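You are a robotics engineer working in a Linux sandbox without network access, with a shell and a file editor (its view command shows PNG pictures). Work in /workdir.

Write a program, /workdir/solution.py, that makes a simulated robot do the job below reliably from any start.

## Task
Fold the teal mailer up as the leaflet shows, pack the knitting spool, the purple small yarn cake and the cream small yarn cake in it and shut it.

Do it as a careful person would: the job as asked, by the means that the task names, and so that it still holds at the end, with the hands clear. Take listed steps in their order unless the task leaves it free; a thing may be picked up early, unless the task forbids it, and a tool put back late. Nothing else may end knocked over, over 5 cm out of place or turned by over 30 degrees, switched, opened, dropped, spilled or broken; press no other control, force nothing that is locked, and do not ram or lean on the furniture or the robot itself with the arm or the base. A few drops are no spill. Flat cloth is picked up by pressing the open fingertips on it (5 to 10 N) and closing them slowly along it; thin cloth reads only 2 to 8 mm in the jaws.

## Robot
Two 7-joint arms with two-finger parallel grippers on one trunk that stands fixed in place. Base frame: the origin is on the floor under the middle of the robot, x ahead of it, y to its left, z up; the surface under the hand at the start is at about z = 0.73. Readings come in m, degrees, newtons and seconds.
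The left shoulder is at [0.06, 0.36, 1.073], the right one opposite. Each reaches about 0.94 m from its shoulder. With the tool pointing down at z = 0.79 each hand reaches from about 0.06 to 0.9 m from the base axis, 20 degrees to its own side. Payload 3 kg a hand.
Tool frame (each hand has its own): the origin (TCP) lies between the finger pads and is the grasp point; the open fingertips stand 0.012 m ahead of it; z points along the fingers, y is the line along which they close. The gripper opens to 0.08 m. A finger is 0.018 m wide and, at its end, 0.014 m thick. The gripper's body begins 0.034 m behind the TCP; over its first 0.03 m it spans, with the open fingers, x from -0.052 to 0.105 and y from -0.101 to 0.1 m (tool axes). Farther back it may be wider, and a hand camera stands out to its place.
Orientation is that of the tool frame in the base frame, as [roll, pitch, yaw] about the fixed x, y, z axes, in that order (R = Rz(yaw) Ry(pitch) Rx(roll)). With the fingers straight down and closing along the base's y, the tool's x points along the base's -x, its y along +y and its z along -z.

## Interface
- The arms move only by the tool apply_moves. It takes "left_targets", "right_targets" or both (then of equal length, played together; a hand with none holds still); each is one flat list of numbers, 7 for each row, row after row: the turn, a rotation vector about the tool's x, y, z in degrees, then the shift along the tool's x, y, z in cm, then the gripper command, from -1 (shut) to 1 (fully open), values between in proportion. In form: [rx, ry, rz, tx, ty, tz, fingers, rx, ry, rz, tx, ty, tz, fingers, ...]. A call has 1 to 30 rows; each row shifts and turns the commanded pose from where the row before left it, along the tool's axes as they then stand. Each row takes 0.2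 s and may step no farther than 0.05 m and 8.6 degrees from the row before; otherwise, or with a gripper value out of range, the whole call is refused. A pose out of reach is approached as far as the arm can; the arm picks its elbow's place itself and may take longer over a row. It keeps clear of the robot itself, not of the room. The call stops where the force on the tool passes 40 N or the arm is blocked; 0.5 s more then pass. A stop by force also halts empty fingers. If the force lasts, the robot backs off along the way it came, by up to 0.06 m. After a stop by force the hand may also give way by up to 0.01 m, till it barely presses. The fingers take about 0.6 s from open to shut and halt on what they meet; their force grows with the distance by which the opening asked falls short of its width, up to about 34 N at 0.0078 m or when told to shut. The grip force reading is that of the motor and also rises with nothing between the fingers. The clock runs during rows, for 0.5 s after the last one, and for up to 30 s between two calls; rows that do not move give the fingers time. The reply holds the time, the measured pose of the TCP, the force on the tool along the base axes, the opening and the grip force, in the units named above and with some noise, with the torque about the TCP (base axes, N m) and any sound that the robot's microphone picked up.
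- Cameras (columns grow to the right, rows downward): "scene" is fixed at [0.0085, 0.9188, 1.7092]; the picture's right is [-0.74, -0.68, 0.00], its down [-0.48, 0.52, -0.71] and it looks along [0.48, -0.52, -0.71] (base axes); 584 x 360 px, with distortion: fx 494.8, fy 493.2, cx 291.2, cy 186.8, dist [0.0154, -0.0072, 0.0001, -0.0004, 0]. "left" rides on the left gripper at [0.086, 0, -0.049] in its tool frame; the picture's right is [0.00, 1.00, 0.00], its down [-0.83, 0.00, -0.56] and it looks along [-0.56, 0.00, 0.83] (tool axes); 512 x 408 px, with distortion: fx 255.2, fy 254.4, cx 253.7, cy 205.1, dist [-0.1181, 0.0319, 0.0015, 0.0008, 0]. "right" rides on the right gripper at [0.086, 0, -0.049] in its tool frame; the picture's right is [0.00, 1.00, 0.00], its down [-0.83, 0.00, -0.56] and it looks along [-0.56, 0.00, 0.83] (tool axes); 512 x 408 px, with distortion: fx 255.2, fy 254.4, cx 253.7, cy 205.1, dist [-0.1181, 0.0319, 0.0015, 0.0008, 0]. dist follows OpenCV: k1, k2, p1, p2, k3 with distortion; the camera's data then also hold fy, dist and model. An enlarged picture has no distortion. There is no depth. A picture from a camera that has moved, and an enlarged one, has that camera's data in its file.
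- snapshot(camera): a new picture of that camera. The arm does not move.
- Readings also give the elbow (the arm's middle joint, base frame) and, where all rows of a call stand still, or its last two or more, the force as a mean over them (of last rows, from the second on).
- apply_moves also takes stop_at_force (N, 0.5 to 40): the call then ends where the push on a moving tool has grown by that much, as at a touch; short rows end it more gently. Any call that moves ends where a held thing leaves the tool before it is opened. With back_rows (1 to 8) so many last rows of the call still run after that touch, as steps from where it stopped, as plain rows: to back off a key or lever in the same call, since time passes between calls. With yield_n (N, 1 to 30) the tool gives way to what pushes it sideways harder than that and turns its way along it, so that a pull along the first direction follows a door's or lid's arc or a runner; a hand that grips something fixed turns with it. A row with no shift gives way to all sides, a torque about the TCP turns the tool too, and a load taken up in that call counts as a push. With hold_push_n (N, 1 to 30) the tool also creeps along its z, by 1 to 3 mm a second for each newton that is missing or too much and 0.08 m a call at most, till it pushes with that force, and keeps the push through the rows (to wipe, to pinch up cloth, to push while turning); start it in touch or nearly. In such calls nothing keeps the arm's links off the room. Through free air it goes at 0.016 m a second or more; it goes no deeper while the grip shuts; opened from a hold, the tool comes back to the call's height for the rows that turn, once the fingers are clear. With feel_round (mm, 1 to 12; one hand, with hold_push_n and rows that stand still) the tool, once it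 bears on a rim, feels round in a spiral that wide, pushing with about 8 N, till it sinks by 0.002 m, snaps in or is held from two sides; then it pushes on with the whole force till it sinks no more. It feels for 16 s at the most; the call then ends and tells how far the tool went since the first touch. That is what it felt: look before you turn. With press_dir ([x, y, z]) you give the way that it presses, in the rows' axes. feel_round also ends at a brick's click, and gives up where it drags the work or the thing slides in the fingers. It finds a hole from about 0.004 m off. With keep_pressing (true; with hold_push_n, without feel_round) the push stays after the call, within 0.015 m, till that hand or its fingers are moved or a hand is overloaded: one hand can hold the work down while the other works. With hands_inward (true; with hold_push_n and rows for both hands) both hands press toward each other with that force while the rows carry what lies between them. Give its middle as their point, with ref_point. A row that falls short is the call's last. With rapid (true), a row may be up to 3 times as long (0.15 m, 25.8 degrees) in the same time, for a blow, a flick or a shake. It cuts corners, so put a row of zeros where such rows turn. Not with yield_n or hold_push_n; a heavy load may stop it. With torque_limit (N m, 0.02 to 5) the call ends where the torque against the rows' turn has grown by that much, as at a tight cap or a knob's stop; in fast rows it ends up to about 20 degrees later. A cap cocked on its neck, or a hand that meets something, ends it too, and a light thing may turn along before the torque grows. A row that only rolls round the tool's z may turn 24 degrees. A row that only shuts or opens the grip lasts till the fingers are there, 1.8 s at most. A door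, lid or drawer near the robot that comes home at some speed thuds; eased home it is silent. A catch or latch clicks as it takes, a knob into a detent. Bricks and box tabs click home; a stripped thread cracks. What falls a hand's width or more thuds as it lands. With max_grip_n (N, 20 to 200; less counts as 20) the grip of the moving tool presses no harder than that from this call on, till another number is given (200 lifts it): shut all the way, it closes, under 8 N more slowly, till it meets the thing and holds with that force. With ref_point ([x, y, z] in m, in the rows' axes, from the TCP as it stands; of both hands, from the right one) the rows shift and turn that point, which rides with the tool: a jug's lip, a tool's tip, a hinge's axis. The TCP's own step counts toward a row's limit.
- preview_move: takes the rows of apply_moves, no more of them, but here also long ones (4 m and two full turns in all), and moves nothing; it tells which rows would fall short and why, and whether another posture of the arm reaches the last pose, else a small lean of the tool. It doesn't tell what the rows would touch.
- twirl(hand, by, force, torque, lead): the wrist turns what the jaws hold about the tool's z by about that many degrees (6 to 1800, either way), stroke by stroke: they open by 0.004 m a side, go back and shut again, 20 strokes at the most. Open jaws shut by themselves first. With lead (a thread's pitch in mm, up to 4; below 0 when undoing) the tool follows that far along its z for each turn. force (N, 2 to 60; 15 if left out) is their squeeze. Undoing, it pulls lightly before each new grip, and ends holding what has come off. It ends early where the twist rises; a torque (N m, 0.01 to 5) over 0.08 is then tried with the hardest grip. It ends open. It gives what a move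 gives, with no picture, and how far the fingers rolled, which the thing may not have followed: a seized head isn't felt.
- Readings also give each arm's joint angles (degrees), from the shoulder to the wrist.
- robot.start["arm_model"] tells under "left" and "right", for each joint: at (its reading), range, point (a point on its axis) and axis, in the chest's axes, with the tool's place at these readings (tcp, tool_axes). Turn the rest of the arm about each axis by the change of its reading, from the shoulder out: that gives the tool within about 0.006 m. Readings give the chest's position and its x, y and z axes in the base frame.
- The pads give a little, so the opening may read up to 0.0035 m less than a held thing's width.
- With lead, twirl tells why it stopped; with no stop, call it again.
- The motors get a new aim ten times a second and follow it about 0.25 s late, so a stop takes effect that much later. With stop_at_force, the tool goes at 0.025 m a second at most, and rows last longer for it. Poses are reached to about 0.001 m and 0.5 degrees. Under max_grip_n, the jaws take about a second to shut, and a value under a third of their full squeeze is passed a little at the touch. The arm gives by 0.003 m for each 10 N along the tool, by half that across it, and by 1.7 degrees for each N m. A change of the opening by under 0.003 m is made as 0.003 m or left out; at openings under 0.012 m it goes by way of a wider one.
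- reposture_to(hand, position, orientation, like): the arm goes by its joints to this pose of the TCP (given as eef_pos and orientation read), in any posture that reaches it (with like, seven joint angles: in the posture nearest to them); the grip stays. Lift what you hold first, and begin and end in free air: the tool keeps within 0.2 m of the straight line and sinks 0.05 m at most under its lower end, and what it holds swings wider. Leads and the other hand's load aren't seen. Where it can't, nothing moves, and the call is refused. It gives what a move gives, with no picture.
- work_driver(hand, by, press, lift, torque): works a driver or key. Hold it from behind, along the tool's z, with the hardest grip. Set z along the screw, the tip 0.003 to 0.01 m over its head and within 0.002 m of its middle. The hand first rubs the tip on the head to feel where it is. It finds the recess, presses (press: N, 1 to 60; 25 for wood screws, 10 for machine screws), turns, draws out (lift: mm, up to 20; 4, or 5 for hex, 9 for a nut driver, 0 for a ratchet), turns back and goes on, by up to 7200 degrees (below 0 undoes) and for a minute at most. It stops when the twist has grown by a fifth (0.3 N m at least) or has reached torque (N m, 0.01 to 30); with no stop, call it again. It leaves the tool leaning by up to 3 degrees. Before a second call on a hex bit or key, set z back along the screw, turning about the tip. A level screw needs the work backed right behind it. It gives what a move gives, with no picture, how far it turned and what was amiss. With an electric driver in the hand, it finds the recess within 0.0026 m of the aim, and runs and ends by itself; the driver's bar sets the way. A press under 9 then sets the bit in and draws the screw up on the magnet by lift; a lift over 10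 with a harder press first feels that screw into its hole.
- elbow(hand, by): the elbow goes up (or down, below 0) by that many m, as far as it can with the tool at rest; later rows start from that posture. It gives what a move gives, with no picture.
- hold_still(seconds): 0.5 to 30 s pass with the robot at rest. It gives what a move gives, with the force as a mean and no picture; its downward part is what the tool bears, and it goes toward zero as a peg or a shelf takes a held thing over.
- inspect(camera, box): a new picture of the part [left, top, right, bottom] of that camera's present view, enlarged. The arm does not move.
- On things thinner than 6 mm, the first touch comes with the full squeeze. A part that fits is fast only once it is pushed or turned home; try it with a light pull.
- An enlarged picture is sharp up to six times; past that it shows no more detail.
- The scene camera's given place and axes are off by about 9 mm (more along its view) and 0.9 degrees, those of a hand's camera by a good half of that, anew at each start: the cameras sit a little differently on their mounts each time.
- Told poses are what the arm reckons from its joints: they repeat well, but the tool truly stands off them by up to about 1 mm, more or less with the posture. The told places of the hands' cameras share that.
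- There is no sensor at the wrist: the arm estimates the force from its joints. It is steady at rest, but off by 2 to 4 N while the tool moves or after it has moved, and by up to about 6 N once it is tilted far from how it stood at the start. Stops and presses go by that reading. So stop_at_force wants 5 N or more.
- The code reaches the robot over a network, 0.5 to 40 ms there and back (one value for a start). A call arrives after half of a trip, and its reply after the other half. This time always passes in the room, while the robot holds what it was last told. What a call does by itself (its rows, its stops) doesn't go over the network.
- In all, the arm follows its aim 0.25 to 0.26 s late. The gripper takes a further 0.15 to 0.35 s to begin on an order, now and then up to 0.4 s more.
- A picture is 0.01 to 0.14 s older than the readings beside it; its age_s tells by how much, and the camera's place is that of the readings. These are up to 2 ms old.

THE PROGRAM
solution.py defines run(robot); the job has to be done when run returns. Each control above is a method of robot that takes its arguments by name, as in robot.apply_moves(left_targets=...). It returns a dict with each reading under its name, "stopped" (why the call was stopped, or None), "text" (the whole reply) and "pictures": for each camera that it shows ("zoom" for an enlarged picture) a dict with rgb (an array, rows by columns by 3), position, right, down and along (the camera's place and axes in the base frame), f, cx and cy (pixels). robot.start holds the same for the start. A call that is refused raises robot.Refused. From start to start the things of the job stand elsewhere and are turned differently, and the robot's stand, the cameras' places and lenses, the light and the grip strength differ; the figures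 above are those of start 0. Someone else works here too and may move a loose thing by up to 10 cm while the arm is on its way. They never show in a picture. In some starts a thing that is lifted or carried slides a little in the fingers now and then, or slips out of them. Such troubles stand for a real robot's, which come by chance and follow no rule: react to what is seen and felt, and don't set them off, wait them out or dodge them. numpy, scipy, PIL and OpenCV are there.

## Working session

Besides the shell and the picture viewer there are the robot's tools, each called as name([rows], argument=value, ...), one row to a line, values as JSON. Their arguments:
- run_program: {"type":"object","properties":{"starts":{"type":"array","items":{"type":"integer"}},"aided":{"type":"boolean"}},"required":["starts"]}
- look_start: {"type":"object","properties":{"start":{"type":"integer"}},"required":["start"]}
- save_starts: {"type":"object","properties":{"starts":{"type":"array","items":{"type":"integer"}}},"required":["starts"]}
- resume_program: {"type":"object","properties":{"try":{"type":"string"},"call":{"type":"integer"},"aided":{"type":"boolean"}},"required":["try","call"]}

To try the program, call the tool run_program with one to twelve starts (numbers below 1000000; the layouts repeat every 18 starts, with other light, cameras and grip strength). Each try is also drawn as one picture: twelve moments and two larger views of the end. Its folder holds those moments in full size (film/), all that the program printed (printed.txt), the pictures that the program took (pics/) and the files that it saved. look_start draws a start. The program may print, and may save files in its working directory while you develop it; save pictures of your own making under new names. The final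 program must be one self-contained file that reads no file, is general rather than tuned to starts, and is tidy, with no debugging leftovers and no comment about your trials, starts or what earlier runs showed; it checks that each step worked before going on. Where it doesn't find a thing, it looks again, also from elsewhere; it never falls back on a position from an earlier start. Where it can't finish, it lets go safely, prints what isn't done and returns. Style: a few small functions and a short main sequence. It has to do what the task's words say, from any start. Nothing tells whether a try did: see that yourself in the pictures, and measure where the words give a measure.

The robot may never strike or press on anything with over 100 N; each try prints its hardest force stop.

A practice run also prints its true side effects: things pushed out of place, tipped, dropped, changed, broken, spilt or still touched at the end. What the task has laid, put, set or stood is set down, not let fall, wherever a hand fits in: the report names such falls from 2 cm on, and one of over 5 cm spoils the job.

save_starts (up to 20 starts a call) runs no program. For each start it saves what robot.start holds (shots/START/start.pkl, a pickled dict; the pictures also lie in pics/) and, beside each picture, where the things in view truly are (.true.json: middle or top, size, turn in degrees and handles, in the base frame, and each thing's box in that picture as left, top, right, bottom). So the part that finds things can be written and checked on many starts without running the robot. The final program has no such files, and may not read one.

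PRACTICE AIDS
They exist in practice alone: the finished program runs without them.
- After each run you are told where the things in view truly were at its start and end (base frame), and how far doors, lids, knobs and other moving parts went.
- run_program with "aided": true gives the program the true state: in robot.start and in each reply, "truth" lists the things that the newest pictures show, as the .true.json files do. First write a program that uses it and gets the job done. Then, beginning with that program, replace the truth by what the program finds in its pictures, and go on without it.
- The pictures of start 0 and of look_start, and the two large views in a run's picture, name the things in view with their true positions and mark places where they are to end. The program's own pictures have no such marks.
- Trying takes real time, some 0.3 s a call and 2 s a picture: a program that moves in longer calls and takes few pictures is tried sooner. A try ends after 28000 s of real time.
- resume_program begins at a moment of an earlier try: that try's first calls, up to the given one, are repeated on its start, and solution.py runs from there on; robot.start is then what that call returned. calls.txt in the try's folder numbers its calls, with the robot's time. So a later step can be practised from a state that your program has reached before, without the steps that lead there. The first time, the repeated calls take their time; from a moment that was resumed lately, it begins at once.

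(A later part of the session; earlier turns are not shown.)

run_program(starts=[54,55,56,57,60,61,64,67,69,71], aided=true)

```text
start 54: the program ran to its end; ended at 756 s after 496 calls; force stops 1, the hardest at 40 N; side effects: none; picture: runs/090_start54/film.png
truly, at the start (base frame, m): teal mailer middle [0.548, 0.198, 0.731], turned -66.0 degrees; knitting spool middle [0.736, -0.217, 0.751], turned 124.0 degrees; teal mailer inside top [0.552, 0.2, 0.733], turned -66.0 degrees; small yarn cake middle [0.661, -0.254, 0.753], turned -56.0 degrees; small yarn cake middle [0.604, -0.321, 0.753], turned -16.0 degrees; teal mailer back wall middle [0.625, 0.232, 0.731], turned to -0.0 degrees (shut 90.0, open 0.0); teal mailer lid middle [0.7, 0.266, 0.731], turned to -0.0 degrees (shut 90.0, open 0.0); teal mailer left back ear middle [0.577, 0.337, 0.731], turned to 0.0 degrees (shut 90.0, open 0.0); teal mailer left lid wing middle [0.66, 0.359, 0.731], turned to 0.0 degrees (shut 90.0, open 0.0); teal mailer left outer wall middle [0.499, 0.309, 0.731], turned to -0.0 degrees (shut 90.0, open 0.0); teal mailer tuck flap middle [0.772, 0.297, 0.731], turned to -0.0 degrees (shut 90.0, open 0.0); teal mailer right lid wing middle [0.743, 0.173, 0.731], turned to 0.0 degrees (shut 90.0, open 0.0); teal mailer left wall top middle [0.487, 0.337, 0.731], turned to 0.0 degrees (shut 90.0, open 0.0); teal mailer right back ear middle [0.67, 0.127, 0.731], turned to 0.0 degrees (shut 90.0, open 0.0); teal mailer left inner wall middle [0.474, 0.365, 0.731], turned to 0.0 degrees (shut 90.0, open 0.0); teal mailer right outer wall middle [0.597, 0.088, 0.731], turned to -0.0 degrees (shut 90.0, open 0.0)
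truly, at the end (base frame, m): teal mailer right wall top middle [0.597, 0.082, 0.787], turned to 88.5 degrees (shut 90.0, open 0.0); teal mailer left wall top middle [0.557, 0.258, 0.787], turned to 90.1 degrees (shut 90.0, open 0.0); teal mailer right lid wing middle [0.596, 0.09, 0.764], turned to 89.9 degrees (shut 90.0, open 0.0); teal mailer right outer wall middle [0.598, 0.079, 0.759], turned to 89.5 degrees (shut 90.0, open 0.0); teal mailer right inner wall middle [0.597, 0.086, 0.76], turned to 90.7 degrees (shut 90.0, open 0.0); teal mailer left lid wing middle [0.558, 0.25, 0.764], turned to 88.4 degrees (shut 90.0, open 0.0); teal mailer left outer wall middle [0.556, 0.261, 0.759], turned to 89.5 degrees (shut 90.0, open 0.0); teal mailer left inner wall middle [0.557, 0.254, 0.759], turned to 89.6 degrees (shut 90.0, open 0.0); teal mailer lid middle [0.577, 0.17, 0.784], turned to 91.0 degrees (shut 90.0, open 0.0); teal mailer tuck flap middle [0.525, 0.157, 0.758], turned to 88.6 degrees (shut 90.0, open 0.0); teal mailer front wall middle [0.522, 0.157, 0.759], turned to 89.2 degrees (shut 90.0, open 0.0); teal mailer back wall middle [0.631, 0.182, 0.759], turned to 91.1 degrees (shut 90.0, open 0.0); kit box leaflet middle [0.943, 0.323, 0.863], turned -92.0 degrees; wooden tray middle [0.668, -0.264, 0.737], turned 124.0 degrees; red jumper middle [0.916, -0.007, 0.754], its own corners (two of the hem, then the upper outer ends) [[0.929, 0.089, 0.735], [1.004, -0.093, 0.733], [0.941, -0.05, 0.738], [0.861, -0.013, 0.733]], the middle of its top edge [0.982, 0.017, 0.731], 20% lying open
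truly, parts that move: teal mailer back wall turns from 90 (shut) to 0 (open) degrees: -0 at the start, -0.1 to 145.2 on the way, 91.1 at the end; teal mailer lid turns from 90 (shut) to 0 (open) degrees: -0 at the start, -39.2 to 91 on the way, 91 at the end; teal mailer left back ear turns from 90 (shut) to 0 (open) degrees: 0 at the start, -20.7 to 148.9 on the way, 89.5 at the end; teal mailer left lid wing turns from 90 (shut) to 0 (open) degrees: 0 at the start, -0.1 to 153.4 on the way, 88.4 at the end; teal mailer left outer wall turns from 90 (shut) to 0 (open) degrees: -0 at the start, -0 to 90.5 on the way, 89.5 at the end; teal mailer tuck flap turns from 90 (shut) to 0 (open) degrees: -0 at the start, -4 to 120.6 on the way, 88.6 at the end; teal mailer right lid wing turns from 90 (shut) to 0 (open) degrees: 0 at the start, 0 to 155.5 on the way, 89.9 at the end; teal mailer left wall top turns from 90 (shut) to 0 (open) degrees: 0 at the start, 0 to 98.4 on the way, 90.1 at the end
DONE

start 55: the program ran to its end; ended at 757 s after 494 calls; force stops 0; side effects: none; picture: runs/090_start55/film.png
truly, at the start (base frame, m): teal mailer middle [0.572, 0.075, 0.731], turned -30.0 degrees; knitting spool middle [0.545, -0.19, 0.751], turned -100.0 degrees; teal mailer inside top [0.574, 0.078, 0.733], turned -30.0 degrees; small yarn cake middle [0.624, -0.214, 0.753], turned 80.0 degrees; small yarn cake middle [0.711, -0.205, 0.753], turned 120.0 degrees; teal mailer left outer wall middle [0.467, 0.135, 0.731], turned to -0.0 degrees (shut 90.0, open 0.0); teal mailer left back ear middle [0.513, 0.204, 0.731], turned to 0.0 degrees (shut 90.0, open 0.0); teal mailer left wall top middle [0.44, 0.15, 0.731], turned to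 -0.0 degrees (shut 90.0, open 0.0); teal mailer back wall middle [0.614, 0.148, 0.731], turned to -0.0 degrees (shut 90.0, open 0.0); teal mailer left inner wall middle [0.414, 0.165, 0.731], turned to -0.0 degrees (shut 90.0, open 0.0); teal mailer left front ear middle [0.431, 0.06, 0.731], turned to -0.0 degrees (shut 90.0, open 0.0); teal mailer left lid wing middle [0.566, 0.271, 0.731], turned to 0.0 degrees (shut 90.0, open 0.0); wooden tray middle [0.626, -0.203, 0.737], turned -100.0 degrees; teal mailer front wall middle [0.53, 0.002, 0.731], turned to 0.0 degrees (shut 90.0, open 0.0); teal mailer lid middle [0.654, 0.219, 0.731], turned to -0.0 degrees (shut 90.0, open 0.0); teal mailer right back ear middle [0.712, 0.09, 0.731], turned to 0.0 degrees (shut 90.0, open 0.0)
truly, at the end (base frame, m): teal mailer right wall top middle [0.606, 0.084, 0.787], turned to 87.4 degrees (shut 90.0, open 0.0); teal mailer left wall top middle [0.567, 0.261, 0.786], turned to 90.8 degrees (shut 90.0, open 0.0); teal mailer right lid wing middle [0.604, 0.092, 0.764], turned to 89.0 degrees (shut 90.0, open 0.0); teal mailer right outer wall middle [0.606, 0.081, 0.759], turned to 89.5 degrees (shut 90.0, open 0.0); teal mailer right inner wall middle [0.605, 0.088, 0.76], turned to 91.8 degrees (shut 90.0, open 0.0); teal mailer left lid wing middle [0.569, 0.253, 0.764], turned to 87.7 degrees (shut 90.0, open 0.0); teal mailer left outer wall middle [0.566, 0.264, 0.759], turned to 89.5 degrees (shut 90.0, open 0.0); teal mailer left inner wall middle [0.568, 0.257, 0.759], turned to 89.5 degrees (shut 90.0, open 0.0); teal mailer lid middle [0.587, 0.173, 0.784], turned to 91.0 degrees (shut 90.0, open 0.0); teal mailer tuck flap middle [0.534, 0.161, 0.758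], turned to 88.6 degrees (shut 90.0, open 0.0); teal mailer front wall middle [0.531, 0.16, 0.759], turned to 89.3 degrees (shut 90.0, open 0.0); teal mailer back wall middle [0.641, 0.185, 0.759], turned to 91.1 degrees (shut 90.0, open 0.0); wooden tray middle [0.626, -0.203, 0.737], turned -100.0 degrees; kit box leaflet middle [1.001, 0.365, 0.863], turned -90.0 degrees; red jumper middle [0.966, -0.007, 0.754], its own corners (two of the hem, then the upper outer ends) [[0.979, 0.09, 0.735], [1.054, -0.093, 0.733], [0.991, -0.049, 0.738], [0.911, -0.012, 0.733]], the middle of its top edge [1.032, 0.017, 0.731], 20% lying open
truly, parts that move: teal mailer left outer wall turns from 90 (shut) to 0 (open) degrees: -0 at the start, -0 to 90.5 on the way, 89.5 at the end; teal mailer left back ear turns from 90 (shut) to 0 (open) degrees: 0 at the start, -17.3 to 145.9 on the way, 89.5 at the end; teal mailer left wall top turns from 90 (shut) to 0 (open) degrees: -0 at the start, -0 to 98.4 on the way, 90.8 at the end; teal mailer back wall turns from 90 (shut) to 0 (open) degrees: -0 at the start, -0 to 143.7 on the way, 91.1 at the end; teal mailer left inner wall turns from 90 (shut) to 0 (open) degrees: -0 at the start, -0 to 107.5 on the way, 89.5 at the end; teal mailer left front ear turns from 90 (shut) to 0 (open) degrees: -0 at the start, -19.8 to 150.9 on the way, 89.5 at the end; teal mailer left lid wing turns from 90 (shut) to 0 (open) degrees: 0 at the start, 0 to 151.4 on the way, 87.7 at the end; teal mailer front wall turns from 90 (shut) to 0 (open) degrees: 0 at the start, 0 to 143.4 on the way, 89.3 at the end
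DONE

start 56: the program ran to its end; ended at 898 s after 594 calls; force stops 0; side effects: none; picture: runs/090_start56/film.png
truly, at the start (base frame, m): teal mailer middle [0.661, 0.243, 0.731], turned -68.0 degrees; knitting spool middle [0.804, -0.107, 0.751], turned 97.0 degrees; teal mailer inside top [0.664, 0.244, 0.733], turned -68.0 degrees; small yarn cake middle [0.721, -0.106, 0.753], turned -83.0 degrees; small yarn cake middle [0.639, -0.14, 0.753], turned -43.0 degrees; teal mailer left front ear middle [0.54, 0.317, 0.731], turned to -0.0 degrees (shut 90.0, open 0.0); teal mailer front wall middle [0.583, 0.211, 0.731], turned to 0.0 degrees (shut 90.0, open 0.0); wooden tray middle [0.722, -0.118, 0.737], turned 97.0 degrees; teal mailer left outer wall middle [0.614, 0.355, 0.731], turned to -0.0 degrees (shut 90.0, open 0.0); teal mailer left wall top middle [0.603, 0.383, 0.731], turned to 0.0 degrees (shut 90.0, open 0.0); teal mailer right front ear middle [0.628, 0.105, 0.731], turned to -0.0 degrees (shut 90.0, open 0.0); teal mailer left inner wall middle [0.591, 0.411, 0.731], turned to 0.0 degrees (shut 90.0, open 0.0); teal mailer right outer wall middle [0.707, 0.131, 0.731], turned to -0.0 degrees (shut 90.0, open 0.0); teal mailer left back ear middle [0.693, 0.38, 0.731], turned to 0.0 degrees (shut 90.0, open 0.0); teal mailer back wall middle [0.739, 0.275, 0.731], turned to -0.0 degrees (shut 90.0, open 0.0); teal mailer right wall top middle [0.719, 0.102, 0.731], turned to 0.0 degrees (shut 90.0, open 0.0)
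truly, at the end (base frame, m): teal mailer right wall top middle [0.624, 0.083, 0.787], turned to 87.5 degrees (shut 90.0, open 0.0); teal mailer left wall top middle [0.585, 0.259, 0.786], turned to 91.1 degrees (shut 90.0, open 0.0); teal mailer right lid wing middle [0.622, 0.091, 0.765], turned to 89.6 degrees (shut 90.0, open 0.0); teal mailer right outer wall middle [0.625, 0.08, 0.759], turned to 89.5 degrees (shut 90.0, open 0.0); teal mailer right inner wall middle [0.623, 0.087, 0.76], turned to 91.7 degrees (shut 90.0, open 0.0); teal mailer left lid wing middle [0.587, 0.252, 0.765], turned to 88.4 degrees (shut 90.0, open 0.0); teal mailer left outer wall middle [0.585, 0.262, 0.759], turned to 89.5 degrees (shut 90.0, open 0.0); teal mailer left inner wall middle [0.586, 0.256, 0.759], turned to 88.5 degrees (shut 90.0, open 0.0); teal mailer lid middle [0.605, 0.171, 0.785], turned to 90.6 degrees (shut 90.0, open 0.0); teal mailer tuck flap middle [0.552, 0.16, 0.759], turned to 89.0 degrees (shut 90.0, open 0.0); teal mailer front wall middle [0.549, 0.159, 0.759], turned to 89.3 degrees (shut 90.0, open 0.0); teal mailer back wall middle [0.659, 0.183, 0.759], turned to 91.1 degrees (shut 90.0, open 0.0); wooden tray middle [0.722, -0.118, 0.737], turned 97.0 degrees
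truly, parts that move: teal mailer left front ear turns from 90 (shut) to 0 (open) degrees: -0 at the start, -17.2 to 149.9 on the way, 89.5 at the end; teal mailer front wall turns from 90 (shut) to 0 (open) degrees: 0 at the start, 0 to 142.4 on the way, 89.3 at the end; teal mailer left outer wall turns from 90 (shut) to 0 (open) degrees: -0 at the start, -0 to 90.5 on the way, 89.5 at the end; teal mailer left wall top turns from 90 (shut) to 0 (open) degrees: 0 at the start, 0 to 98.8 on the way, 91.1 at the end; teal mailer right front ear turns from 90 (shut) to 0 (open) degrees: -0 at the start, -17.2 to 151.4 on the way, 89.5 at the end; teal mailer left inner wall turns from 90 (shut) to 0 (open) degrees: 0 at the start, 0 to 109.1 on the way, 88.5 at the end; teal mailer right outer wall turns from 90 (shut) to 0 (open) degrees: -0 at the start, -4.8 to 90.5 on the way, 89.5 at the end; teal mailer left back ear turns from 90 (shut) to 0 (open) degrees: 0 at the start, -16.2 to 145.2 on the way, 89.5 at the end
DONE

start 57: the program ran to its end; ended at 348 s after 244 calls; force stops 1, the hardest at 40 N; side effects: none; picture: runs/090_start57/film.png
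truly, at the start (base frame, m): teal mailer middle [0.569, 0.21, 0.731], turned -124.0 degrees; knitting spool middle [0.581, -0.121, 0.751], turned -161.0 degrees; teal mailer inside top [0.572, 0.208, 0.733], turned -124.0 degrees; small yarn cake middle [0.597, -0.202, 0.753], turned 19.0 degrees; small yarn cake middle [0.647, -0.275, 0.753], turned 59.0 degrees; wooden tray middle [0.609, -0.198, 0.737], turned -161.0 degrees; teal mailer front wall middle [0.5, 0.257, 0.731], turned to 0.0 degrees (shut 90.0, open 0.0); teal mailer left outer wall middle [0.636, 0.311, 0.731], turned to -0.0 degrees (shut 90.0, open 0.0); teal mailer back wall middle [0.639, 0.164, 0.731], turned to -0.0 degrees (shut 90.0, open 0.0); teal mailer left front ear middle [0.564, 0.352, 0.731], turned to -0.0 degrees (shut 90.0, open 0.0); teal mailer left wall top middle [0.653, 0.337, 0.731], turned to 0.0 degrees (shut 90.0, open 0.0); teal mailer left back ear middle [0.702, 0.26, 0.731], turned to 0.0 degrees (shut 90.0, open 0.0); teal mailer right outer wall middle [0.502, 0.11, 0.731], turned to -0.0 degrees (shut 90.0, open 0.0); teal mailer right front ear middle [0.437, 0.161, 0.731], turned to -0.0 degrees (shut 90.0, open 0.0); teal mailer left inner wall middle [0.67, 0.362, 0.731], turned to 0.0 degrees (shut 90.0, open 0.0); teal mailer right back ear middle [0.574, 0.069, 0.731], turned to 0.0 degrees (shut 90.0, open 0.0)
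truly, at the end (base frame, m): teal mailer middle [0.587, 0.258, 0.731], turned -90.0 degrees; knitting spool middle [0.581, -0.121, 0.751], turned -161.0 degrees; teal mailer inside top [0.591, 0.258, 0.733], turned -90.0 degrees; small yarn cake middle [0.597, -0.202, 0.753], turned 19.0 degrees; small yarn cake middle [0.647, -0.275, 0.753], turned 59.0 degrees; teal mailer left front ear middle [0.525, 0.373, 0.757], turned to -8.7 degrees (shut 90.0, open 0.0); teal mailer left inner wall middle [0.588, 0.44, 0.732], turned to -0.0 degrees (shut 90.0, open 0.0); teal mailer left wall top middle [0.588, 0.409, 0.732], turned to -0.0 degrees (shut 90.0, open 0.0); teal mailer right front ear middle [0.523, 0.144, 0.757], turned to -8.7 degrees (shut 90.0, open 0.0); teal mailer left outer wall middle [0.588, 0.379, 0.732], turned to 0.0 degrees (shut 90.0, open 0.0); teal mailer right lid wing middle [0.669, 0.155, 0.839], turned to 0.0 degrees (shut 90.0, open 0.0); teal mailer left back ear middle [0.624, 0.352, 0.761], turned to 79.7 degrees (shut 90.0, open 0.0); teal mailer right outer wall middle [0.586, 0.137, 0.732], turned to 0.1 degrees (shut 90.0, open 0.0); teal mailer right wall top middle [0.585, 0.106, 0.732], turned to -0.2 degrees (shut 90.0, open 0.0); teal mailer left lid wing middle [0.67, 0.359, 0.839], turned to 0.0 degrees (shut 90.0, open 0.0); teal mailer right back ear middle [0.65, 0.143, 0.757], turned to -8.4 degrees (shut 90.0, open 0.0)
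truly, parts that move: teal mailer front wall turns from 90 (shut) to 0 (open) degrees: 0 at the start, 0 to 144.3 on the way, 84.3 at the end; teal mailer left outer wall turns from 90 (shut) to 0 (open) degrees: -0 at the start, -0 to 0.6 on the way, 0 at the end; teal mailer back wall turns from 90 (shut) to 0 (open) degrees: -0 at the start, -0 to 145 on the way, 81.6 at the end; teal mailer left front ear turns from 90 (shut) to 0 (open) degrees: -0 at the start, -22.3 to -0 on the way, -8.7 at the end; teal mailer left wall top turns from 90 (shut) to 0 (open) degrees: 0 at the start, 0 to 0 on the way, -0 at the end; teal mailer left back ear turns from 90 (shut) to 0 (open) degrees: 0 at the start, -20.5 to 144.7 on the way, 79.7 at the end; teal mailer right outer wall turns from 90 (shut) to 0 (open) degrees: -0 at the start, -4.3 to 0.6 on the way, 0.1 at the end; teal mailer right front ear turns from 90 (shut) to 0 (open) degrees: -0 at the start, -22.3 to -0 on the way, -8.7 at the end
NOT DONE: the left ears (left hand out of reach, approached as far as the arm can: row 1 (row 1: joint 3, 5, 6 at its end (1 is at the shoulder); short by 0.015 m and 6.0 degrees))

start 60: the program ran to its end; ended at 337 s after 231 calls; force stops 1, the hardest at 40 N; side effects: none; picture: runs/090_start60/film.png
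truly, at the start (base frame, m): teal mailer middle [0.561, 0.161, 0.731], turned -106.0 degrees; knitting spool middle [0.691, -0.181, 0.751], turned 119.0 degrees; teal mailer inside top [0.564, 0.16, 0.733], turned -106.0 degrees; small yarn cake middle [0.614, -0.211, 0.753], turned -61.0 degrees; small yarn cake middle [0.551, -0.274, 0.753], turned -21.0 degrees; teal mailer front wall middle [0.48, 0.185, 0.731], turned to 0.0 degrees (shut 90.0, open 0.0); teal mailer right front ear middle [0.449, 0.074, 0.731], turned to -0.0 degrees (shut 90.0, open 0.0); teal mailer left front ear middle [0.513, 0.294, 0.731], turned to -0.0 degrees (shut 90.0, open 0.0); teal mailer right outer wall middle [0.527, 0.045, 0.731], turned to -0.0 degrees (shut 90.0, open 0.0); teal mailer left outer wall middle [0.595, 0.277, 0.731], turned to -0.0 degrees (shut 90.0, open 0.0); teal mailer back wall middle [0.641, 0.137, 0.731], turned to -0.0 degrees (shut 90.0, open 0.0); wooden tray middle [0.62, -0.222, 0.737], turned 119.0 degrees; teal mailer right wall top middle [0.518, 0.015, 0.731], turned to 0.0 degrees (shut 90.0, open 0.0); teal mailer left wall top middle [0.603, 0.307, 0.731], turned to 0.0 degrees (shut 90.0, open 0.0); teal mailer right back ear middle [0.608, 0.028, 0.731], turned to 0.0 degrees (shut 90.0, open 0.0); teal mailer left back ear middle [0.672, 0.248, 0.731], turned to 0.0 degrees (shut 90.0, open 0.0)
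truly, at the end (base frame, m): teal mailer middle [0.586, 0.258, 0.731], turned -90.0 degrees; knitting spool middle [0.691, -0.181, 0.751], turned 119.0 degrees; teal mailer inside top [0.59, 0.258, 0.733], turned -90.0 degrees; small yarn cake middle [0.614, -0.211, 0.753], turned -61.0 degrees; small yarn cake middle [0.551, -0.274, 0.753], turned -21.0 degrees; teal mailer left front ear middle [0.524, 0.373, 0.757], turned to -9.2 degrees (shut 90.0, open 0.0); teal mailer left inner wall middle [0.588, 0.44, 0.732], turned to 0.0 degrees (shut 90.0, open 0.0); teal mailer left wall top middle [0.588, 0.41, 0.732], turned to 0.0 degrees (shut 90.0, open 0.0); teal mailer right front ear middle [0.523, 0.144, 0.757], turned to -9.2 degrees (shut 90.0, open 0.0); teal mailer left outer wall middle [0.587, 0.379, 0.732], turned to 0.0 degrees (shut 90.0, open 0.0); teal mailer right lid wing middle [0.668, 0.155, 0.839], turned to 0.0 degrees (shut 90.0, open 0.0); teal mailer left back ear middle [0.624, 0.352, 0.761], turned to 80.3 degrees (shut 90.0, open 0.0); teal mailer right outer wall middle [0.585, 0.137, 0.732], turned to 0.2 degrees (shut 90.0, open 0.0); teal mailer right wall top middle [0.585, 0.106, 0.732], turned to -0.2 degrees (shut 90.0, open 0.0); teal mailer left lid wing middle [0.67, 0.359, 0.839], turned to 0.0 degrees (shut 90.0, open 0.0); teal mailer right back ear middle [0.649, 0.143, 0.757], turned to -7.7 degrees (shut 90.0, open 0.0)
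truly, parts that move: teal mailer front wall turns from 90 (shut) to 0 (open) degrees: 0 at the start, 0 to 144.5 on the way, 84.5 at the end; teal mailer right front ear turns from 90 (shut) to 0 (open) degrees: -0 at the start, -22.9 to -0 on the way, -9.2 at the end; teal mailer left front ear turns from 90 (shut) to 0 (open) degrees: -0 at the start, -22.9 to -0 on the way, -9.2 at the end; teal mailer right outer wall turns from 90 (shut) to 0 (open) degrees: -0 at the start, -5.3 to 0.4 on the way, 0.2 at the end; teal mailer left outer wall turns from 90 (shut) to 0 (open) degrees: -0 at the start, -0 to 0.2 on the way, 0 at the end; teal mailer back wall turns from 90 (shut) to 0 (open) degrees: -0 at the start, -0.1 to 144.7 on the way, 81 at the end; teal mailer right wall top turns from 90 (shut) to 0 (open) degrees: 0 at the start, -0.2 to 2.2 on the way, -0.2 at the end; teal mailer left wall top turns from 90 (shut) to 0 (open) degrees: 0 at the start, 0 to 0 on the way, 0 at the end
NOT DONE: the left ears (left hand out of reach, approached as far as the arm can: row 1 (row 1: joint 3, 5, 6 at its end (1 is at the shoulder); short by 0.015 m and 6.0 degrees))

start 61: the program ran to its end; ended at 832 s after 570 calls; force stops 1, the hardest at 40 N; side effects: none; picture: runs/090_start61/film.png
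truly, at the start (base frame, m): teal mailer middle [0.579, 0.2, 0.731], turned 40.0 degrees; knitting spool middle [0.632, -0.165, 0.751], turned 155.0 degrees; teal mailer inside top [0.576, 0.203, 0.733], turned 40.0 degrees; small yarn cake middle [0.587, -0.235, 0.753], turned -25.0 degrees; small yarn cake middle [0.572, -0.322, 0.753], turned 15.0 degrees; wooden tray middle [0.598, -0.24, 0.737], turned 155.0 degrees; teal mailer right outer wall middle [0.671, 0.279, 0.731], turned to -0.0 degrees (shut 90.0, open 0.0); teal mailer right wall top middle [0.694, 0.299, 0.731], turned to 0.0 degrees (shut 90.0, open 0.0); teal mailer right back ear middle [0.613, 0.338, 0.731], turned to 0.0 degrees (shut 90.0, open 0.0); teal mailer right front ear middle [0.72, 0.212, 0.731], turned to -0.0 degrees (shut 90.0, open 0.0); teal mailer right inner wall middle [0.718, 0.318, 0.731], turned to 0.0 degrees (shut 90.0, open 0.0); teal mailer back wall middle [0.524, 0.265, 0.731], turned to -0.0 degrees (shut 90.0, open 0.0); teal mailer front wall middle [0.633, 0.137, 0.731], turned to 0.0 degrees (shut 90.0, open 0.0); teal mailer right lid wing middle [0.548, 0.394, 0.731], turned to 0.0 degrees (shut 90.0, open 0.0); teal mailer lid middle [0.471, 0.327, 0.731], turned to -0.0 degrees (shut 90.0, open 0.0); teal mailer left outer wall middle [0.487, 0.122, 0.731], turned to -0.0 degrees (shut 90.0, open 0.0)
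truly, at the end (base frame, m): teal mailer right wall top middle [0.604, 0.084, 0.787], turned to 87.8 degrees (shut 90.0, open 0.0); teal mailer left wall top middle [0.564, 0.26, 0.787], turned to 90.1 degrees (shut 90.0, open 0.0); teal mailer right lid wing middle [0.602, 0.092, 0.764], turned to 89.3 degrees (shut 90.0, open 0.0); teal mailer right outer wall middle [0.605, 0.081, 0.759], turned to 89.5 degrees (shut 90.0, open 0.0); teal mailer right inner wall middle [0.603, 0.088, 0.76], turned to 91.4 degrees (shut 90.0, open 0.0); teal mailer left lid wing middle [0.566, 0.253, 0.764], turned to 89.1 degrees (shut 90.0, open 0.0); teal mailer left outer wall middle [0.563, 0.263, 0.759], turned to 89.5 degrees (shut 90.0, open 0.0); teal mailer left inner wall middle [0.565, 0.257, 0.759], turned to 89.1 degrees (shut 90.0, open 0.0); teal mailer lid middle [0.584, 0.172, 0.785], turned to 90.9 degrees (shut 90.0, open 0.0); teal mailer tuck flap middle [0.531, 0.16, 0.759], turned to 88.7 degrees (shut 90.0, open 0.0); teal mailer front wall middle [0.528, 0.16, 0.759], turned to 89.3 degrees (shut 90.0, open 0.0); teal mailer back wall middle [0.638, 0.185, 0.759], turned to 91.2 degrees (shut 90.0, open 0.0); wooden tray middle [0.598, -0.24, 0.737], turned 155.0 degrees; kit box leaflet middle [0.995, 0.33, 0.863], turned -74.0 degrees; red jumper middle [0.966, -0.007, 0.754], its own corners (two of the hem, then the upper outer ends) [[0.979, 0.089, 0.735], [1.054, -0.093, 0.733], [0.991, -0.05, 0.738], [0.911, -0.013, 0.733]], the middle of its top edge [1.032, 0.017, 0.731], 20% lying open
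truly, parts that move: teal mailer right outer wall turns from 90 (shut) to 0 (open) degrees: -0 at the start, -3.8 to 90.5 on the way, 89.5 at the end; teal mailer right wall top turns from 90 (shut) to 0 (open) degrees: 0 at the start, -0.2 to 89.1 on the way, 87.8 at the end; teal mailer right back ear turns from 90 (shut) to 0 (open) degrees: 0 at the start, -17.9 to 145.3 on the way, 89.5 at the end; teal mailer right front ear turns from 90 (shut) to 0 (open) degrees: -0 at the start, -20.3 to 151 on the way, 89.5 at the end; teal mailer right inner wall turns from 90 (shut) to 0 (open) degrees: 0 at the start, 0 to 121.7 on the way, 91.4 at the end; teal mailer back wall turns from 90 (shut) to 0 (open) degrees: -0 at the start, -0.1 to 144 on the way, 91.2 at the end; teal mailer front wall turns from 90 (shut) to 0 (open) degrees: 0 at the start, 0 to 143.6 on the way, 89.3 at the end; teal mailer right lid wing turns from 90 (shut) to 0 (open) degrees: 0 at the start, 0 to 155.2 on the way, 89.3 at the end
DONE

start 64: the program ran to its end; ended at 322 s after 212 calls; force stops 0; side effects: none; picture: runs/090_start64/film.png
truly, at the start (base frame, m): teal mailer middle [0.542, 0.079, 0.731], turned -123.0 degrees; knitting spool middle [0.618, -0.276, 0.751], turned 93.0 degrees; teal mailer inside top [0.545, 0.077, 0.733], turned -123.0 degrees; small yarn cake middle [0.536, -0.269, 0.753], turned -87.0 degrees; small yarn cake middle [0.452, -0.297, 0.753], turned -47.0 degrees; teal mailer front wall middle [0.472, 0.125, 0.731], turned to 0.0 degrees (shut 90.0, open 0.0); teal mailer back wall middle [0.613, 0.034, 0.731], turned to -0.0 degrees (shut 90.0, open 0.0); teal mailer left outer wall middle [0.608, 0.181,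 0.731], turned to -0.0 degrees (shut 90.0, open 0.0); teal mailer left front ear middle [0.535, 0.221, 0.731], turned to -0.0 degrees (shut 90.0, open 0.0); teal mailer right outer wall middle [0.476, -0.022, 0.731], turned to -0.0 degrees (shut 90.0, open 0.0); teal mailer right front ear middle [0.41, 0.028, 0.731], turned to -0.0 degrees (shut 90.0, open 0.0); teal mailer left wall top middle [0.625, 0.207, 0.731], turned to 0.0 degrees (shut 90.0, open 0.0); teal mailer left back ear middle [0.674, 0.131, 0.731], turned to 0.0 degrees (shut 90.0, open 0.0); teal mailer right wall top middle [0.459, -0.048, 0.731], turned to 0.0 degrees (shut 90.0, open 0.0); teal mailer right back ear middle [0.549, -0.062, 0.731], turned to 0.0 degrees (shut 90.0, open 0.0); teal mailer left inner wall middle [0.641, 0.232, 0.731], turned to 0.0 degrees (shut 90.0, open 0.0)
truly, at the end (base frame, m): teal mailer middle [0.586, 0.26, 0.731], turned -90.0 degrees; knitting spool middle [0.618, -0.276, 0.751], turned 93.0 degrees; teal mailer inside top [0.59, 0.26, 0.733], turned -90.0 degrees; small yarn cake middle [0.536, -0.269, 0.753], turned -87.0 degrees; small yarn cake middle [0.452, -0.297, 0.753], turned -47.0 degrees; teal mailer left front ear middle [0.523, 0.375, 0.757], turned to -10.8 degrees (shut 90.0, open 0.0); teal mailer left inner wall middle [0.586, 0.443, 0.732], turned to -0.0 degrees (shut 90.0, open 0.0); teal mailer left wall top middle [0.586, 0.412, 0.732], turned to 0.0 degrees (shut 90.0, open 0.0); teal mailer right front ear middle [0.523, 0.146, 0.757], turned to -10.8 degrees (shut 90.0, open 0.0); teal mailer left outer wall middle [0.586, 0.381, 0.732], turned to 0.0 degrees (shut 90.0, open 0.0); teal mailer right lid wing middle [0.669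, 0.159, 0.839], turned to 0.0 degrees (shut 90.0, open 0.0); teal mailer left back ear middle [0.622, 0.354, 0.761], turned to 81.2 degrees (shut 90.0, open 0.0); teal mailer right outer wall middle [0.586, 0.139, 0.732], turned to 0.3 degrees (shut 90.0, open 0.0); teal mailer right wall top middle [0.586, 0.109, 0.732], turned to -0.2 degrees (shut 90.0, open 0.0); teal mailer left lid wing middle [0.669, 0.363, 0.839], turned to 0.0 degrees (shut 90.0, open 0.0); teal mailer right back ear middle [0.65, 0.146, 0.757], turned to -6.4 degrees (shut 90.0, open 0.0)
truly, parts that move: teal mailer front wall turns from 90 (shut) to 0 (open) degrees: 0 at the start, 0 to 145.5 on the way, 85 at the end; teal mailer back wall turns from 90 (shut) to 0 (open) degrees: -0 at the start, -0.1 to 144.8 on the way, 80.8 at the end; teal mailer left outer wall turns from 90 (shut) to 0 (open) degrees: -0 at the start, -0 to 0.2 on the way, 0 at the end; teal mailer left front ear turns from 90 (shut) to 0 (open) degrees: -0 at the start, -25.5 to -0 on the way, -10.8 at the end; teal mailer right outer wall turns from 90 (shut) to 0 (open) degrees: -0 at the start, -4.8 to 0.3 on the way, 0.3 at the end; teal mailer right front ear turns from 90 (shut) to 0 (open) degrees: -0 at the start, -25.5 to -0 on the way, -10.8 at the end; teal mailer left wall top turns from 90 (shut) to 0 (open) degrees: 0 at the start, 0 to 0 on the way, 0 at the end; teal mailer left back ear turns from 90 (shut) to 0 (open) degrees: 0 at the start, -19.9 to 146.9 on the way, 81.2 at the end
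NOT DONE: the left ears (left hand out of reach, approached as far as the arm can: row 1 (row 1: joint 3, 5, 6 at its end (1 is at the shoulder); short by 0.014 m and 6.0 degrees))

start 67: the program ran to its end; ended at 802 s after 544 calls; force stops 0; side effects: none; picture: runs/090_start67/film.png
truly, at the start (base frame, m): teal mailer middle [0.647, 0.132, 0.731], turned 0.0 degrees; knitting spool middle [0.514, -0.228, 0.751], turned -104.0 degrees; teal mailer inside top [0.647, 0.136, 0.733], turned 0.0 degrees; small yarn cake middle [0.591, -0.26, 0.753], turned 76.0 degrees; small yarn cake middle [0.679, -0.258, 0.753], turned 116.0 degrees; teal mailer back wall middle [0.647, 0.216, 0.731], turned to -0.0 degrees (shut 90.0, open 0.0); teal mailer left back ear middle [0.532, 0.215, 0.731], turned to 0.0 degrees (shut 90.0, open 0.0); teal mailer lid middle [0.647, 0.298, 0.731], turned to -0.0 degrees (shut 90.0, open 0.0); teal mailer left outer wall middle [0.526, 0.132, 0.731], turned to -0.0 degrees (shut 90.0, open 0.0); teal mailer left lid wing middle [0.545, 0.3, 0.731], turned to 0.0 degrees (shut 90.0, open 0.0); teal mailer left wall top middle [0.495, 0.132, 0.731], turned to 0.0 degrees (shut 90.0, open 0.0); wooden tray middle [0.594, -0.248, 0.737], turned -104.0 degrees; teal mailer left inner wall middle [0.465, 0.132, 0.731], turned to 0.0 degrees (shut 90.0, open 0.0); teal mailer right back ear middle [0.762, 0.214, 0.731], turned to 0.0 degrees (shut 90.0, open 0.0); teal mailer front wall middle [0.647, 0.048, 0.731], turned to 0.0 degrees (shut 90.0, open 0.0); teal mailer left front ear middle [0.532, 0.05, 0.731], turned to -0.0 degrees (shut 90.0, open 0.0)
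truly, at the end (base frame, m): teal mailer right wall top middle [0.604, 0.085, 0.787], turned to 88.4 degrees (shut 90.0, open 0.0); teal mailer left wall top middle [0.568, 0.262, 0.786], turned to 90.8 degrees (shut 90.0, open 0.0); teal mailer right lid wing middle [0.603, 0.093, 0.764], turned to 88.9 degrees (shut 90.0, open 0.0); teal mailer left lid wing middle [0.569, 0.254, 0.764], turned to 88.8 degrees (shut 90.0, open 0.0); teal mailer right outer wall middle [0.605, 0.082, 0.759], turned to 89.5 degrees (shut 90.0, open 0.0); teal mailer right inner wall middle [0.604, 0.089, 0.76], turned to 90.9 degrees (shut 90.0, open 0.0); teal mailer left outer wall middle [0.567, 0.265, 0.759], turned to 89.5 degrees (shut 90.0, open 0.0); teal mailer left inner wall middle [0.568, 0.258, 0.759], turned to 88.4 degrees (shut 90.0, open 0.0); teal mailer lid middle [0.586, 0.174, 0.785], turned to 90.9 degrees (shut 90.0, open 0.0); teal mailer tuck flap middle [0.533, 0.163, 0.758], turned to 88.6 degrees (shut 90.0, open 0.0); teal mailer front wall middle [0.53, 0.162, 0.759], turned to 89.3 degrees (shut 90.0, open 0.0); teal mailer back wall middle [0.641, 0.185, 0.759], turned to 91.1 degrees (shut 90.0, open 0.0); wooden tray middle [0.594, -0.248, 0.737], turned -105.0 degrees; kit box leaflet middle [0.99, 0.36, 0.863], turned -90.0 degrees; red jumper middle [0.966, -0.007, 0.754], its own corners (two of the hem, then the upper outer ends) [[0.979, 0.089, 0.735], [1.054, -0.093, 0.733], [0.991, -0.05, 0.738], [0.911, -0.013, 0.733]], the middle of its top edge [1.032, 0.017, 0.731], 20% lying open
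truly, parts that move: teal mailer back wall turns from 90 (shut) to 0 (open) degrees: -0 at the start, -0.1 to 144.8 on the way, 91.1 at the end; teal mailer left back ear turns from 90 (shut) to 0 (open) degrees: 0 at the start, -20.1 to 148.1 on the way, 89.5 at the end; teal mailer lid turns from 90 (shut) to 0 (open) degrees: -0 at the start, -38 to 91.1 on the way, 90.9 at the end; teal mailer left outer wall turns from 90 (shut) to 0 (open) degrees: -0 at the start, -0 to 90.5 on the way, 89.5 at the end; teal mailer left lid wing turns from 90 (shut) to 0 (open) degrees: 0 at the start, 0 to 153.2 on the way, 88.8 at the end; teal mailer left wall top turns from 90 (shut) to 0 (open) degrees: 0 at the start, 0 to 98.2 on the way, 90.8 at the end; teal mailer left inner wall turns from 90 (shut) to 0 (open) degrees: 0 at the start, 0 to 107.7 on the way, 88.4 at the end; teal mailer right back ear turns from 90 (shut) to 0 (open) degrees: 0 at the start, -20.1 to 146 on the way, 89.5 at the end
DONE

start 69: the program ran to its end; ended at 708 s after 465 calls; force stops 0; side effects: none; picture: runs/090_start69/film.png
truly, at the start (base frame, m): teal mailer middle [0.54, 0.154, 0.731], turned -64.0 degrees; knitting spool middle [0.553, -0.284, 0.751], turned 5.0 degrees; teal mailer inside top [0.544, 0.156, 0.733], turned -64.0 degrees; small yarn cake middle [0.557, -0.201, 0.753], turned -175.0 degrees; small yarn cake middle [0.526, -0.119, 0.753], turned -135.0 degrees; teal mailer back wall middle [0.615, 0.192, 0.731], turned to -0.0 degrees (shut 90.0, open 0.0); teal mailer left back ear middle [0.563, 0.294, 0.731], turned to 0.0 degrees (shut 90.0, open 0.0); teal mailer left outer wall middle [0.486, 0.263, 0.731], turned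 to -0.0 degrees (shut 90.0, open 0.0); teal mailer lid middle [0.689, 0.229, 0.731], turned to -0.0 degrees (shut 90.0, open 0.0); teal mailer left wall top middle [0.472, 0.29, 0.731], turned to 0.0 degrees (shut 90.0, open 0.0); teal mailer front wall middle [0.465, 0.117, 0.731], turned to 0.0 degrees (shut 90.0, open 0.0); teal mailer left lid wing middle [0.645, 0.32, 0.731], turned to 0.0 degrees (shut 90.0, open 0.0); teal mailer left front ear middle [0.415, 0.22, 0.731], turned to -0.0 degrees (shut 90.0, open 0.0); teal mailer right back ear middle [0.665, 0.089, 0.731], turned to 0.0 degrees (shut 90.0, open 0.0); teal mailer left inner wall middle [0.459, 0.318, 0.731], turned to 0.0 degrees (shut 90.0, open 0.0); teal mailer right outer wall middle [0.594, 0.046, 0.731], turned to -0.0 degrees (shut 90.0, open 0.0)
truly, at the end (base frame, m): teal mailer right wall top middle [0.607, 0.083, 0.787], turned to 87.9 degrees (shut 90.0, open 0.0); teal mailer left wall top middle [0.571, 0.26, 0.786], turned to 91.4 degrees (shut 90.0, open 0.0); teal mailer right lid wing middle [0.605, 0.09, 0.766], turned to 88.8 degrees (shut 90.0, open 0.0); teal mailer right outer wall middle [0.608, 0.08, 0.759], turned to 89.5 degrees (shut 90.0, open 0.0); teal mailer right inner wall middle [0.606, 0.087, 0.76], turned to 91.4 degrees (shut 90.0, open 0.0); teal mailer left lid wing middle [0.572, 0.252, 0.766], turned to 88.9 degrees (shut 90.0, open 0.0); teal mailer left outer wall middle [0.57, 0.263, 0.759], turned to 89.5 degrees (shut 90.0, open 0.0); teal mailer left inner wall middle [0.572, 0.256, 0.759], turned to 87.9 degrees (shut 90.0, open 0.0); teal mailer lid middle [0.59, 0.171, 0.786], turned to 89.8 degrees (shut 90.0, open 0.0); teal mailer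 tuck flap middle [0.536, 0.16, 0.761], turned to 89.7 degrees (shut 90.0, open 0.0); teal mailer front wall middle [0.533, 0.16, 0.759], turned to 89.2 degrees (shut 90.0, open 0.0); teal mailer back wall middle [0.644, 0.183, 0.759], turned to 91.1 degrees (shut 90.0, open 0.0); wooden tray middle [0.545, -0.203, 0.737], turned 5.0 degrees; kit box leaflet middle [0.929, 0.424, 0.863], turned -91.0 degrees; red jumper middle [0.916, 0.043, 0.754], its own corners (two of the hem, then the upper outer ends) [[0.929, 0.14, 0.735], [1.004, -0.043, 0.733], [0.941, 0.001, 0.738], [0.861, 0.038, 0.733]], the middle of its top edge [0.982, 0.067, 0.731], 20% lying open
truly, parts that move: teal mailer back wall turns from 90 (shut) to 0 (open) degrees: -0 at the start, -0.1 to 143.4 on the way, 91.1 at the end; teal mailer left back ear turns from 90 (shut) to 0 (open) degrees: 0 at the start, -16.5 to 144.4 on the way, 89.5 at the end; teal mailer left outer wall turns from 90 (shut) to 0 (open) degrees: -0 at the start, -0 to 90.5 on the way, 89.5 at the end; teal mailer lid turns from 90 (shut) to 0 (open) degrees: -0 at the start, -37 to 89.9 on the way, 89.8 at the end; teal mailer left wall top turns from 90 (shut) to 0 (open) degrees: 0 at the start, 0 to 98.3 on the way, 91.4 at the end; teal mailer front wall turns from 90 (shut) to 0 (open) degrees: 0 at the start, 0 to 145.2 on the way, 89.2 at the end; teal mailer left lid wing turns from 90 (shut) to 0 (open) degrees: 0 at the start, 0 to 154.3 on the way, 88.9 at the end; teal mailer left front ear turns from 90 (shut) to 0 (open) degrees: -0 at the start, -24.7 to 152.7 on the way, 89.5 at the end
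DONE

start 71: the program ran to its end; ended at 774 s after 518 calls; force stops 0; side effects: none; picture: runs/090_start71/film.png
truly, at the start (base frame, m): teal mailer middle [0.609, 0.22, 0.731], turned -81.0 degrees; knitting spool middle [0.601, -0.184, 0.751], turned -48.0 degrees; teal mailer inside top [0.613, 0.221, 0.733], turned -81.0 degrees; small yarn cake middle [0.669, -0.137, 0.753], turned 132.0 degrees; small yarn cake middle [0.716, -0.062, 0.753], turned 172.0 degrees; teal mailer left front ear middle [0.51, 0.321, 0.731], turned to -0.0 degrees (shut 90.0, open 0.0); teal mailer front wall middle [0.527, 0.207, 0.731], turned to 0.0 degrees (shut 90.0, open 0.0); teal mailer left outer wall middle [0.59, 0.34, 0.731], turned to -0.0 degrees (shut 90.0, open 0.0); teal mailer left wall top middle [0.585, 0.37, 0.731], turned to 0.0 degrees (shut 90.0, open 0.0); teal mailer left inner wall middle [0.581, 0.4, 0.731], turned to 0.0 degrees (shut 90.0, open 0.0); wooden tray middle [0.661, -0.128, 0.737], turned -48.0 degrees; teal mailer left back ear middle [0.673, 0.347, 0.731], turned to 0.0 degrees (shut 90.0, open 0.0); teal mailer back wall middle [0.692, 0.234, 0.731], turned to -0.0 degrees (shut 90.0, open 0.0); teal mailer right front ear middle [0.546, 0.094, 0.731], turned to -0.0 degrees (shut 90.0, open 0.0); teal mailer right outer wall middle [0.628, 0.101, 0.731], turned to -0.0 degrees (shut 90.0, open 0.0); teal mailer right inner wall middle [0.638, 0.04, 0.731], turned to 0.0 degrees (shut 90.0, open 0.0)
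truly, at the end (base frame, m): teal mailer right wall top middle [0.606, 0.082, 0.787], turned to 88.2 degrees (shut 90.0, open 0.0); teal mailer left wall top middle [0.568, 0.258, 0.787], turned to 89.8 degrees (shut 90.0, open 0.0); teal mailer right lid wing middle [0.605, 0.09, 0.764], turned to 89.1 degrees (shut 90.0, open 0.0); teal mailer right outer wall middle [0.607, 0.079, 0.759], turned to 89.5 degrees (shut 90.0, open 0.0); teal mailer right inner wall middle [0.605, 0.086, 0.76], turned to 91.0 degrees (shut 90.0, open 0.0); teal mailer left lid wing middle [0.569, 0.251, 0.764], turned to 88.3 degrees (shut 90.0, open 0.0); teal mailer left outer wall middle [0.567, 0.261, 0.759], turned to 89.5 degrees (shut 90.0, open 0.0); teal mailer left inner wall middle [0.568, 0.255, 0.76], turned to 90.0 degrees (shut 90.0, open 0.0); teal mailer lid middle [0.587, 0.17, 0.784], turned to 91.1 degrees (shut 90.0, open 0.0); teal mailer tuck flap middle [0.534, 0.159, 0.758], turned to 88.4 degrees (shut 90.0, open 0.0); teal mailer front wall middle [0.531, 0.158, 0.759], turned to 89.3 degrees (shut 90.0, open 0.0); teal mailer back wall middle [0.642, 0.182, 0.759], turned to 91.1 degrees (shut 90.0, open 0.0); wooden tray middle [0.665, -0.133, 0.737], turned -50.0 degrees
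truly, parts that move: teal mailer left front ear turns from 90 (shut) to 0 (open) degrees: -0 at the start, -19.8 to 151.4 on the way, 89.5 at the end; teal mailer front wall turns from 90 (shut) to 0 (open) degrees: 0 at the start, 0 to 143.4 on the way, 89.3 at the end; teal mailer left outer wall turns from 90 (shut) to 0 (open) degrees: -0 at the start, -0 to 90.5 on the way, 89.5 at the end; teal mailer left wall top turns from 90 (shut) to 0 (open) degrees: 0 at the start, 0 to 98.5 on the way, 89.8 at the end; teal mailer left inner wall turns from 90 (shut) to 0 (open) degrees: 0 at the start, 0 to 109.4 on the way, 90 at the end; teal mailer left back ear turns from 90 (shut) to 0 (open) degrees: 0 at the start, -18.2 to 145.1 on the way, 89.5 at the end; teal mailer back wall turns from 90 (shut) to 0 (open) degrees: -0 at the start, -0.1 to 144.1 on the way, 91.1 at the end; teal mailer right front ear turns from 90 (shut) to 0 (open) degrees: -0 at the start, -19.8 to 150.8 on the way, 89.5 at the end
DONE
```

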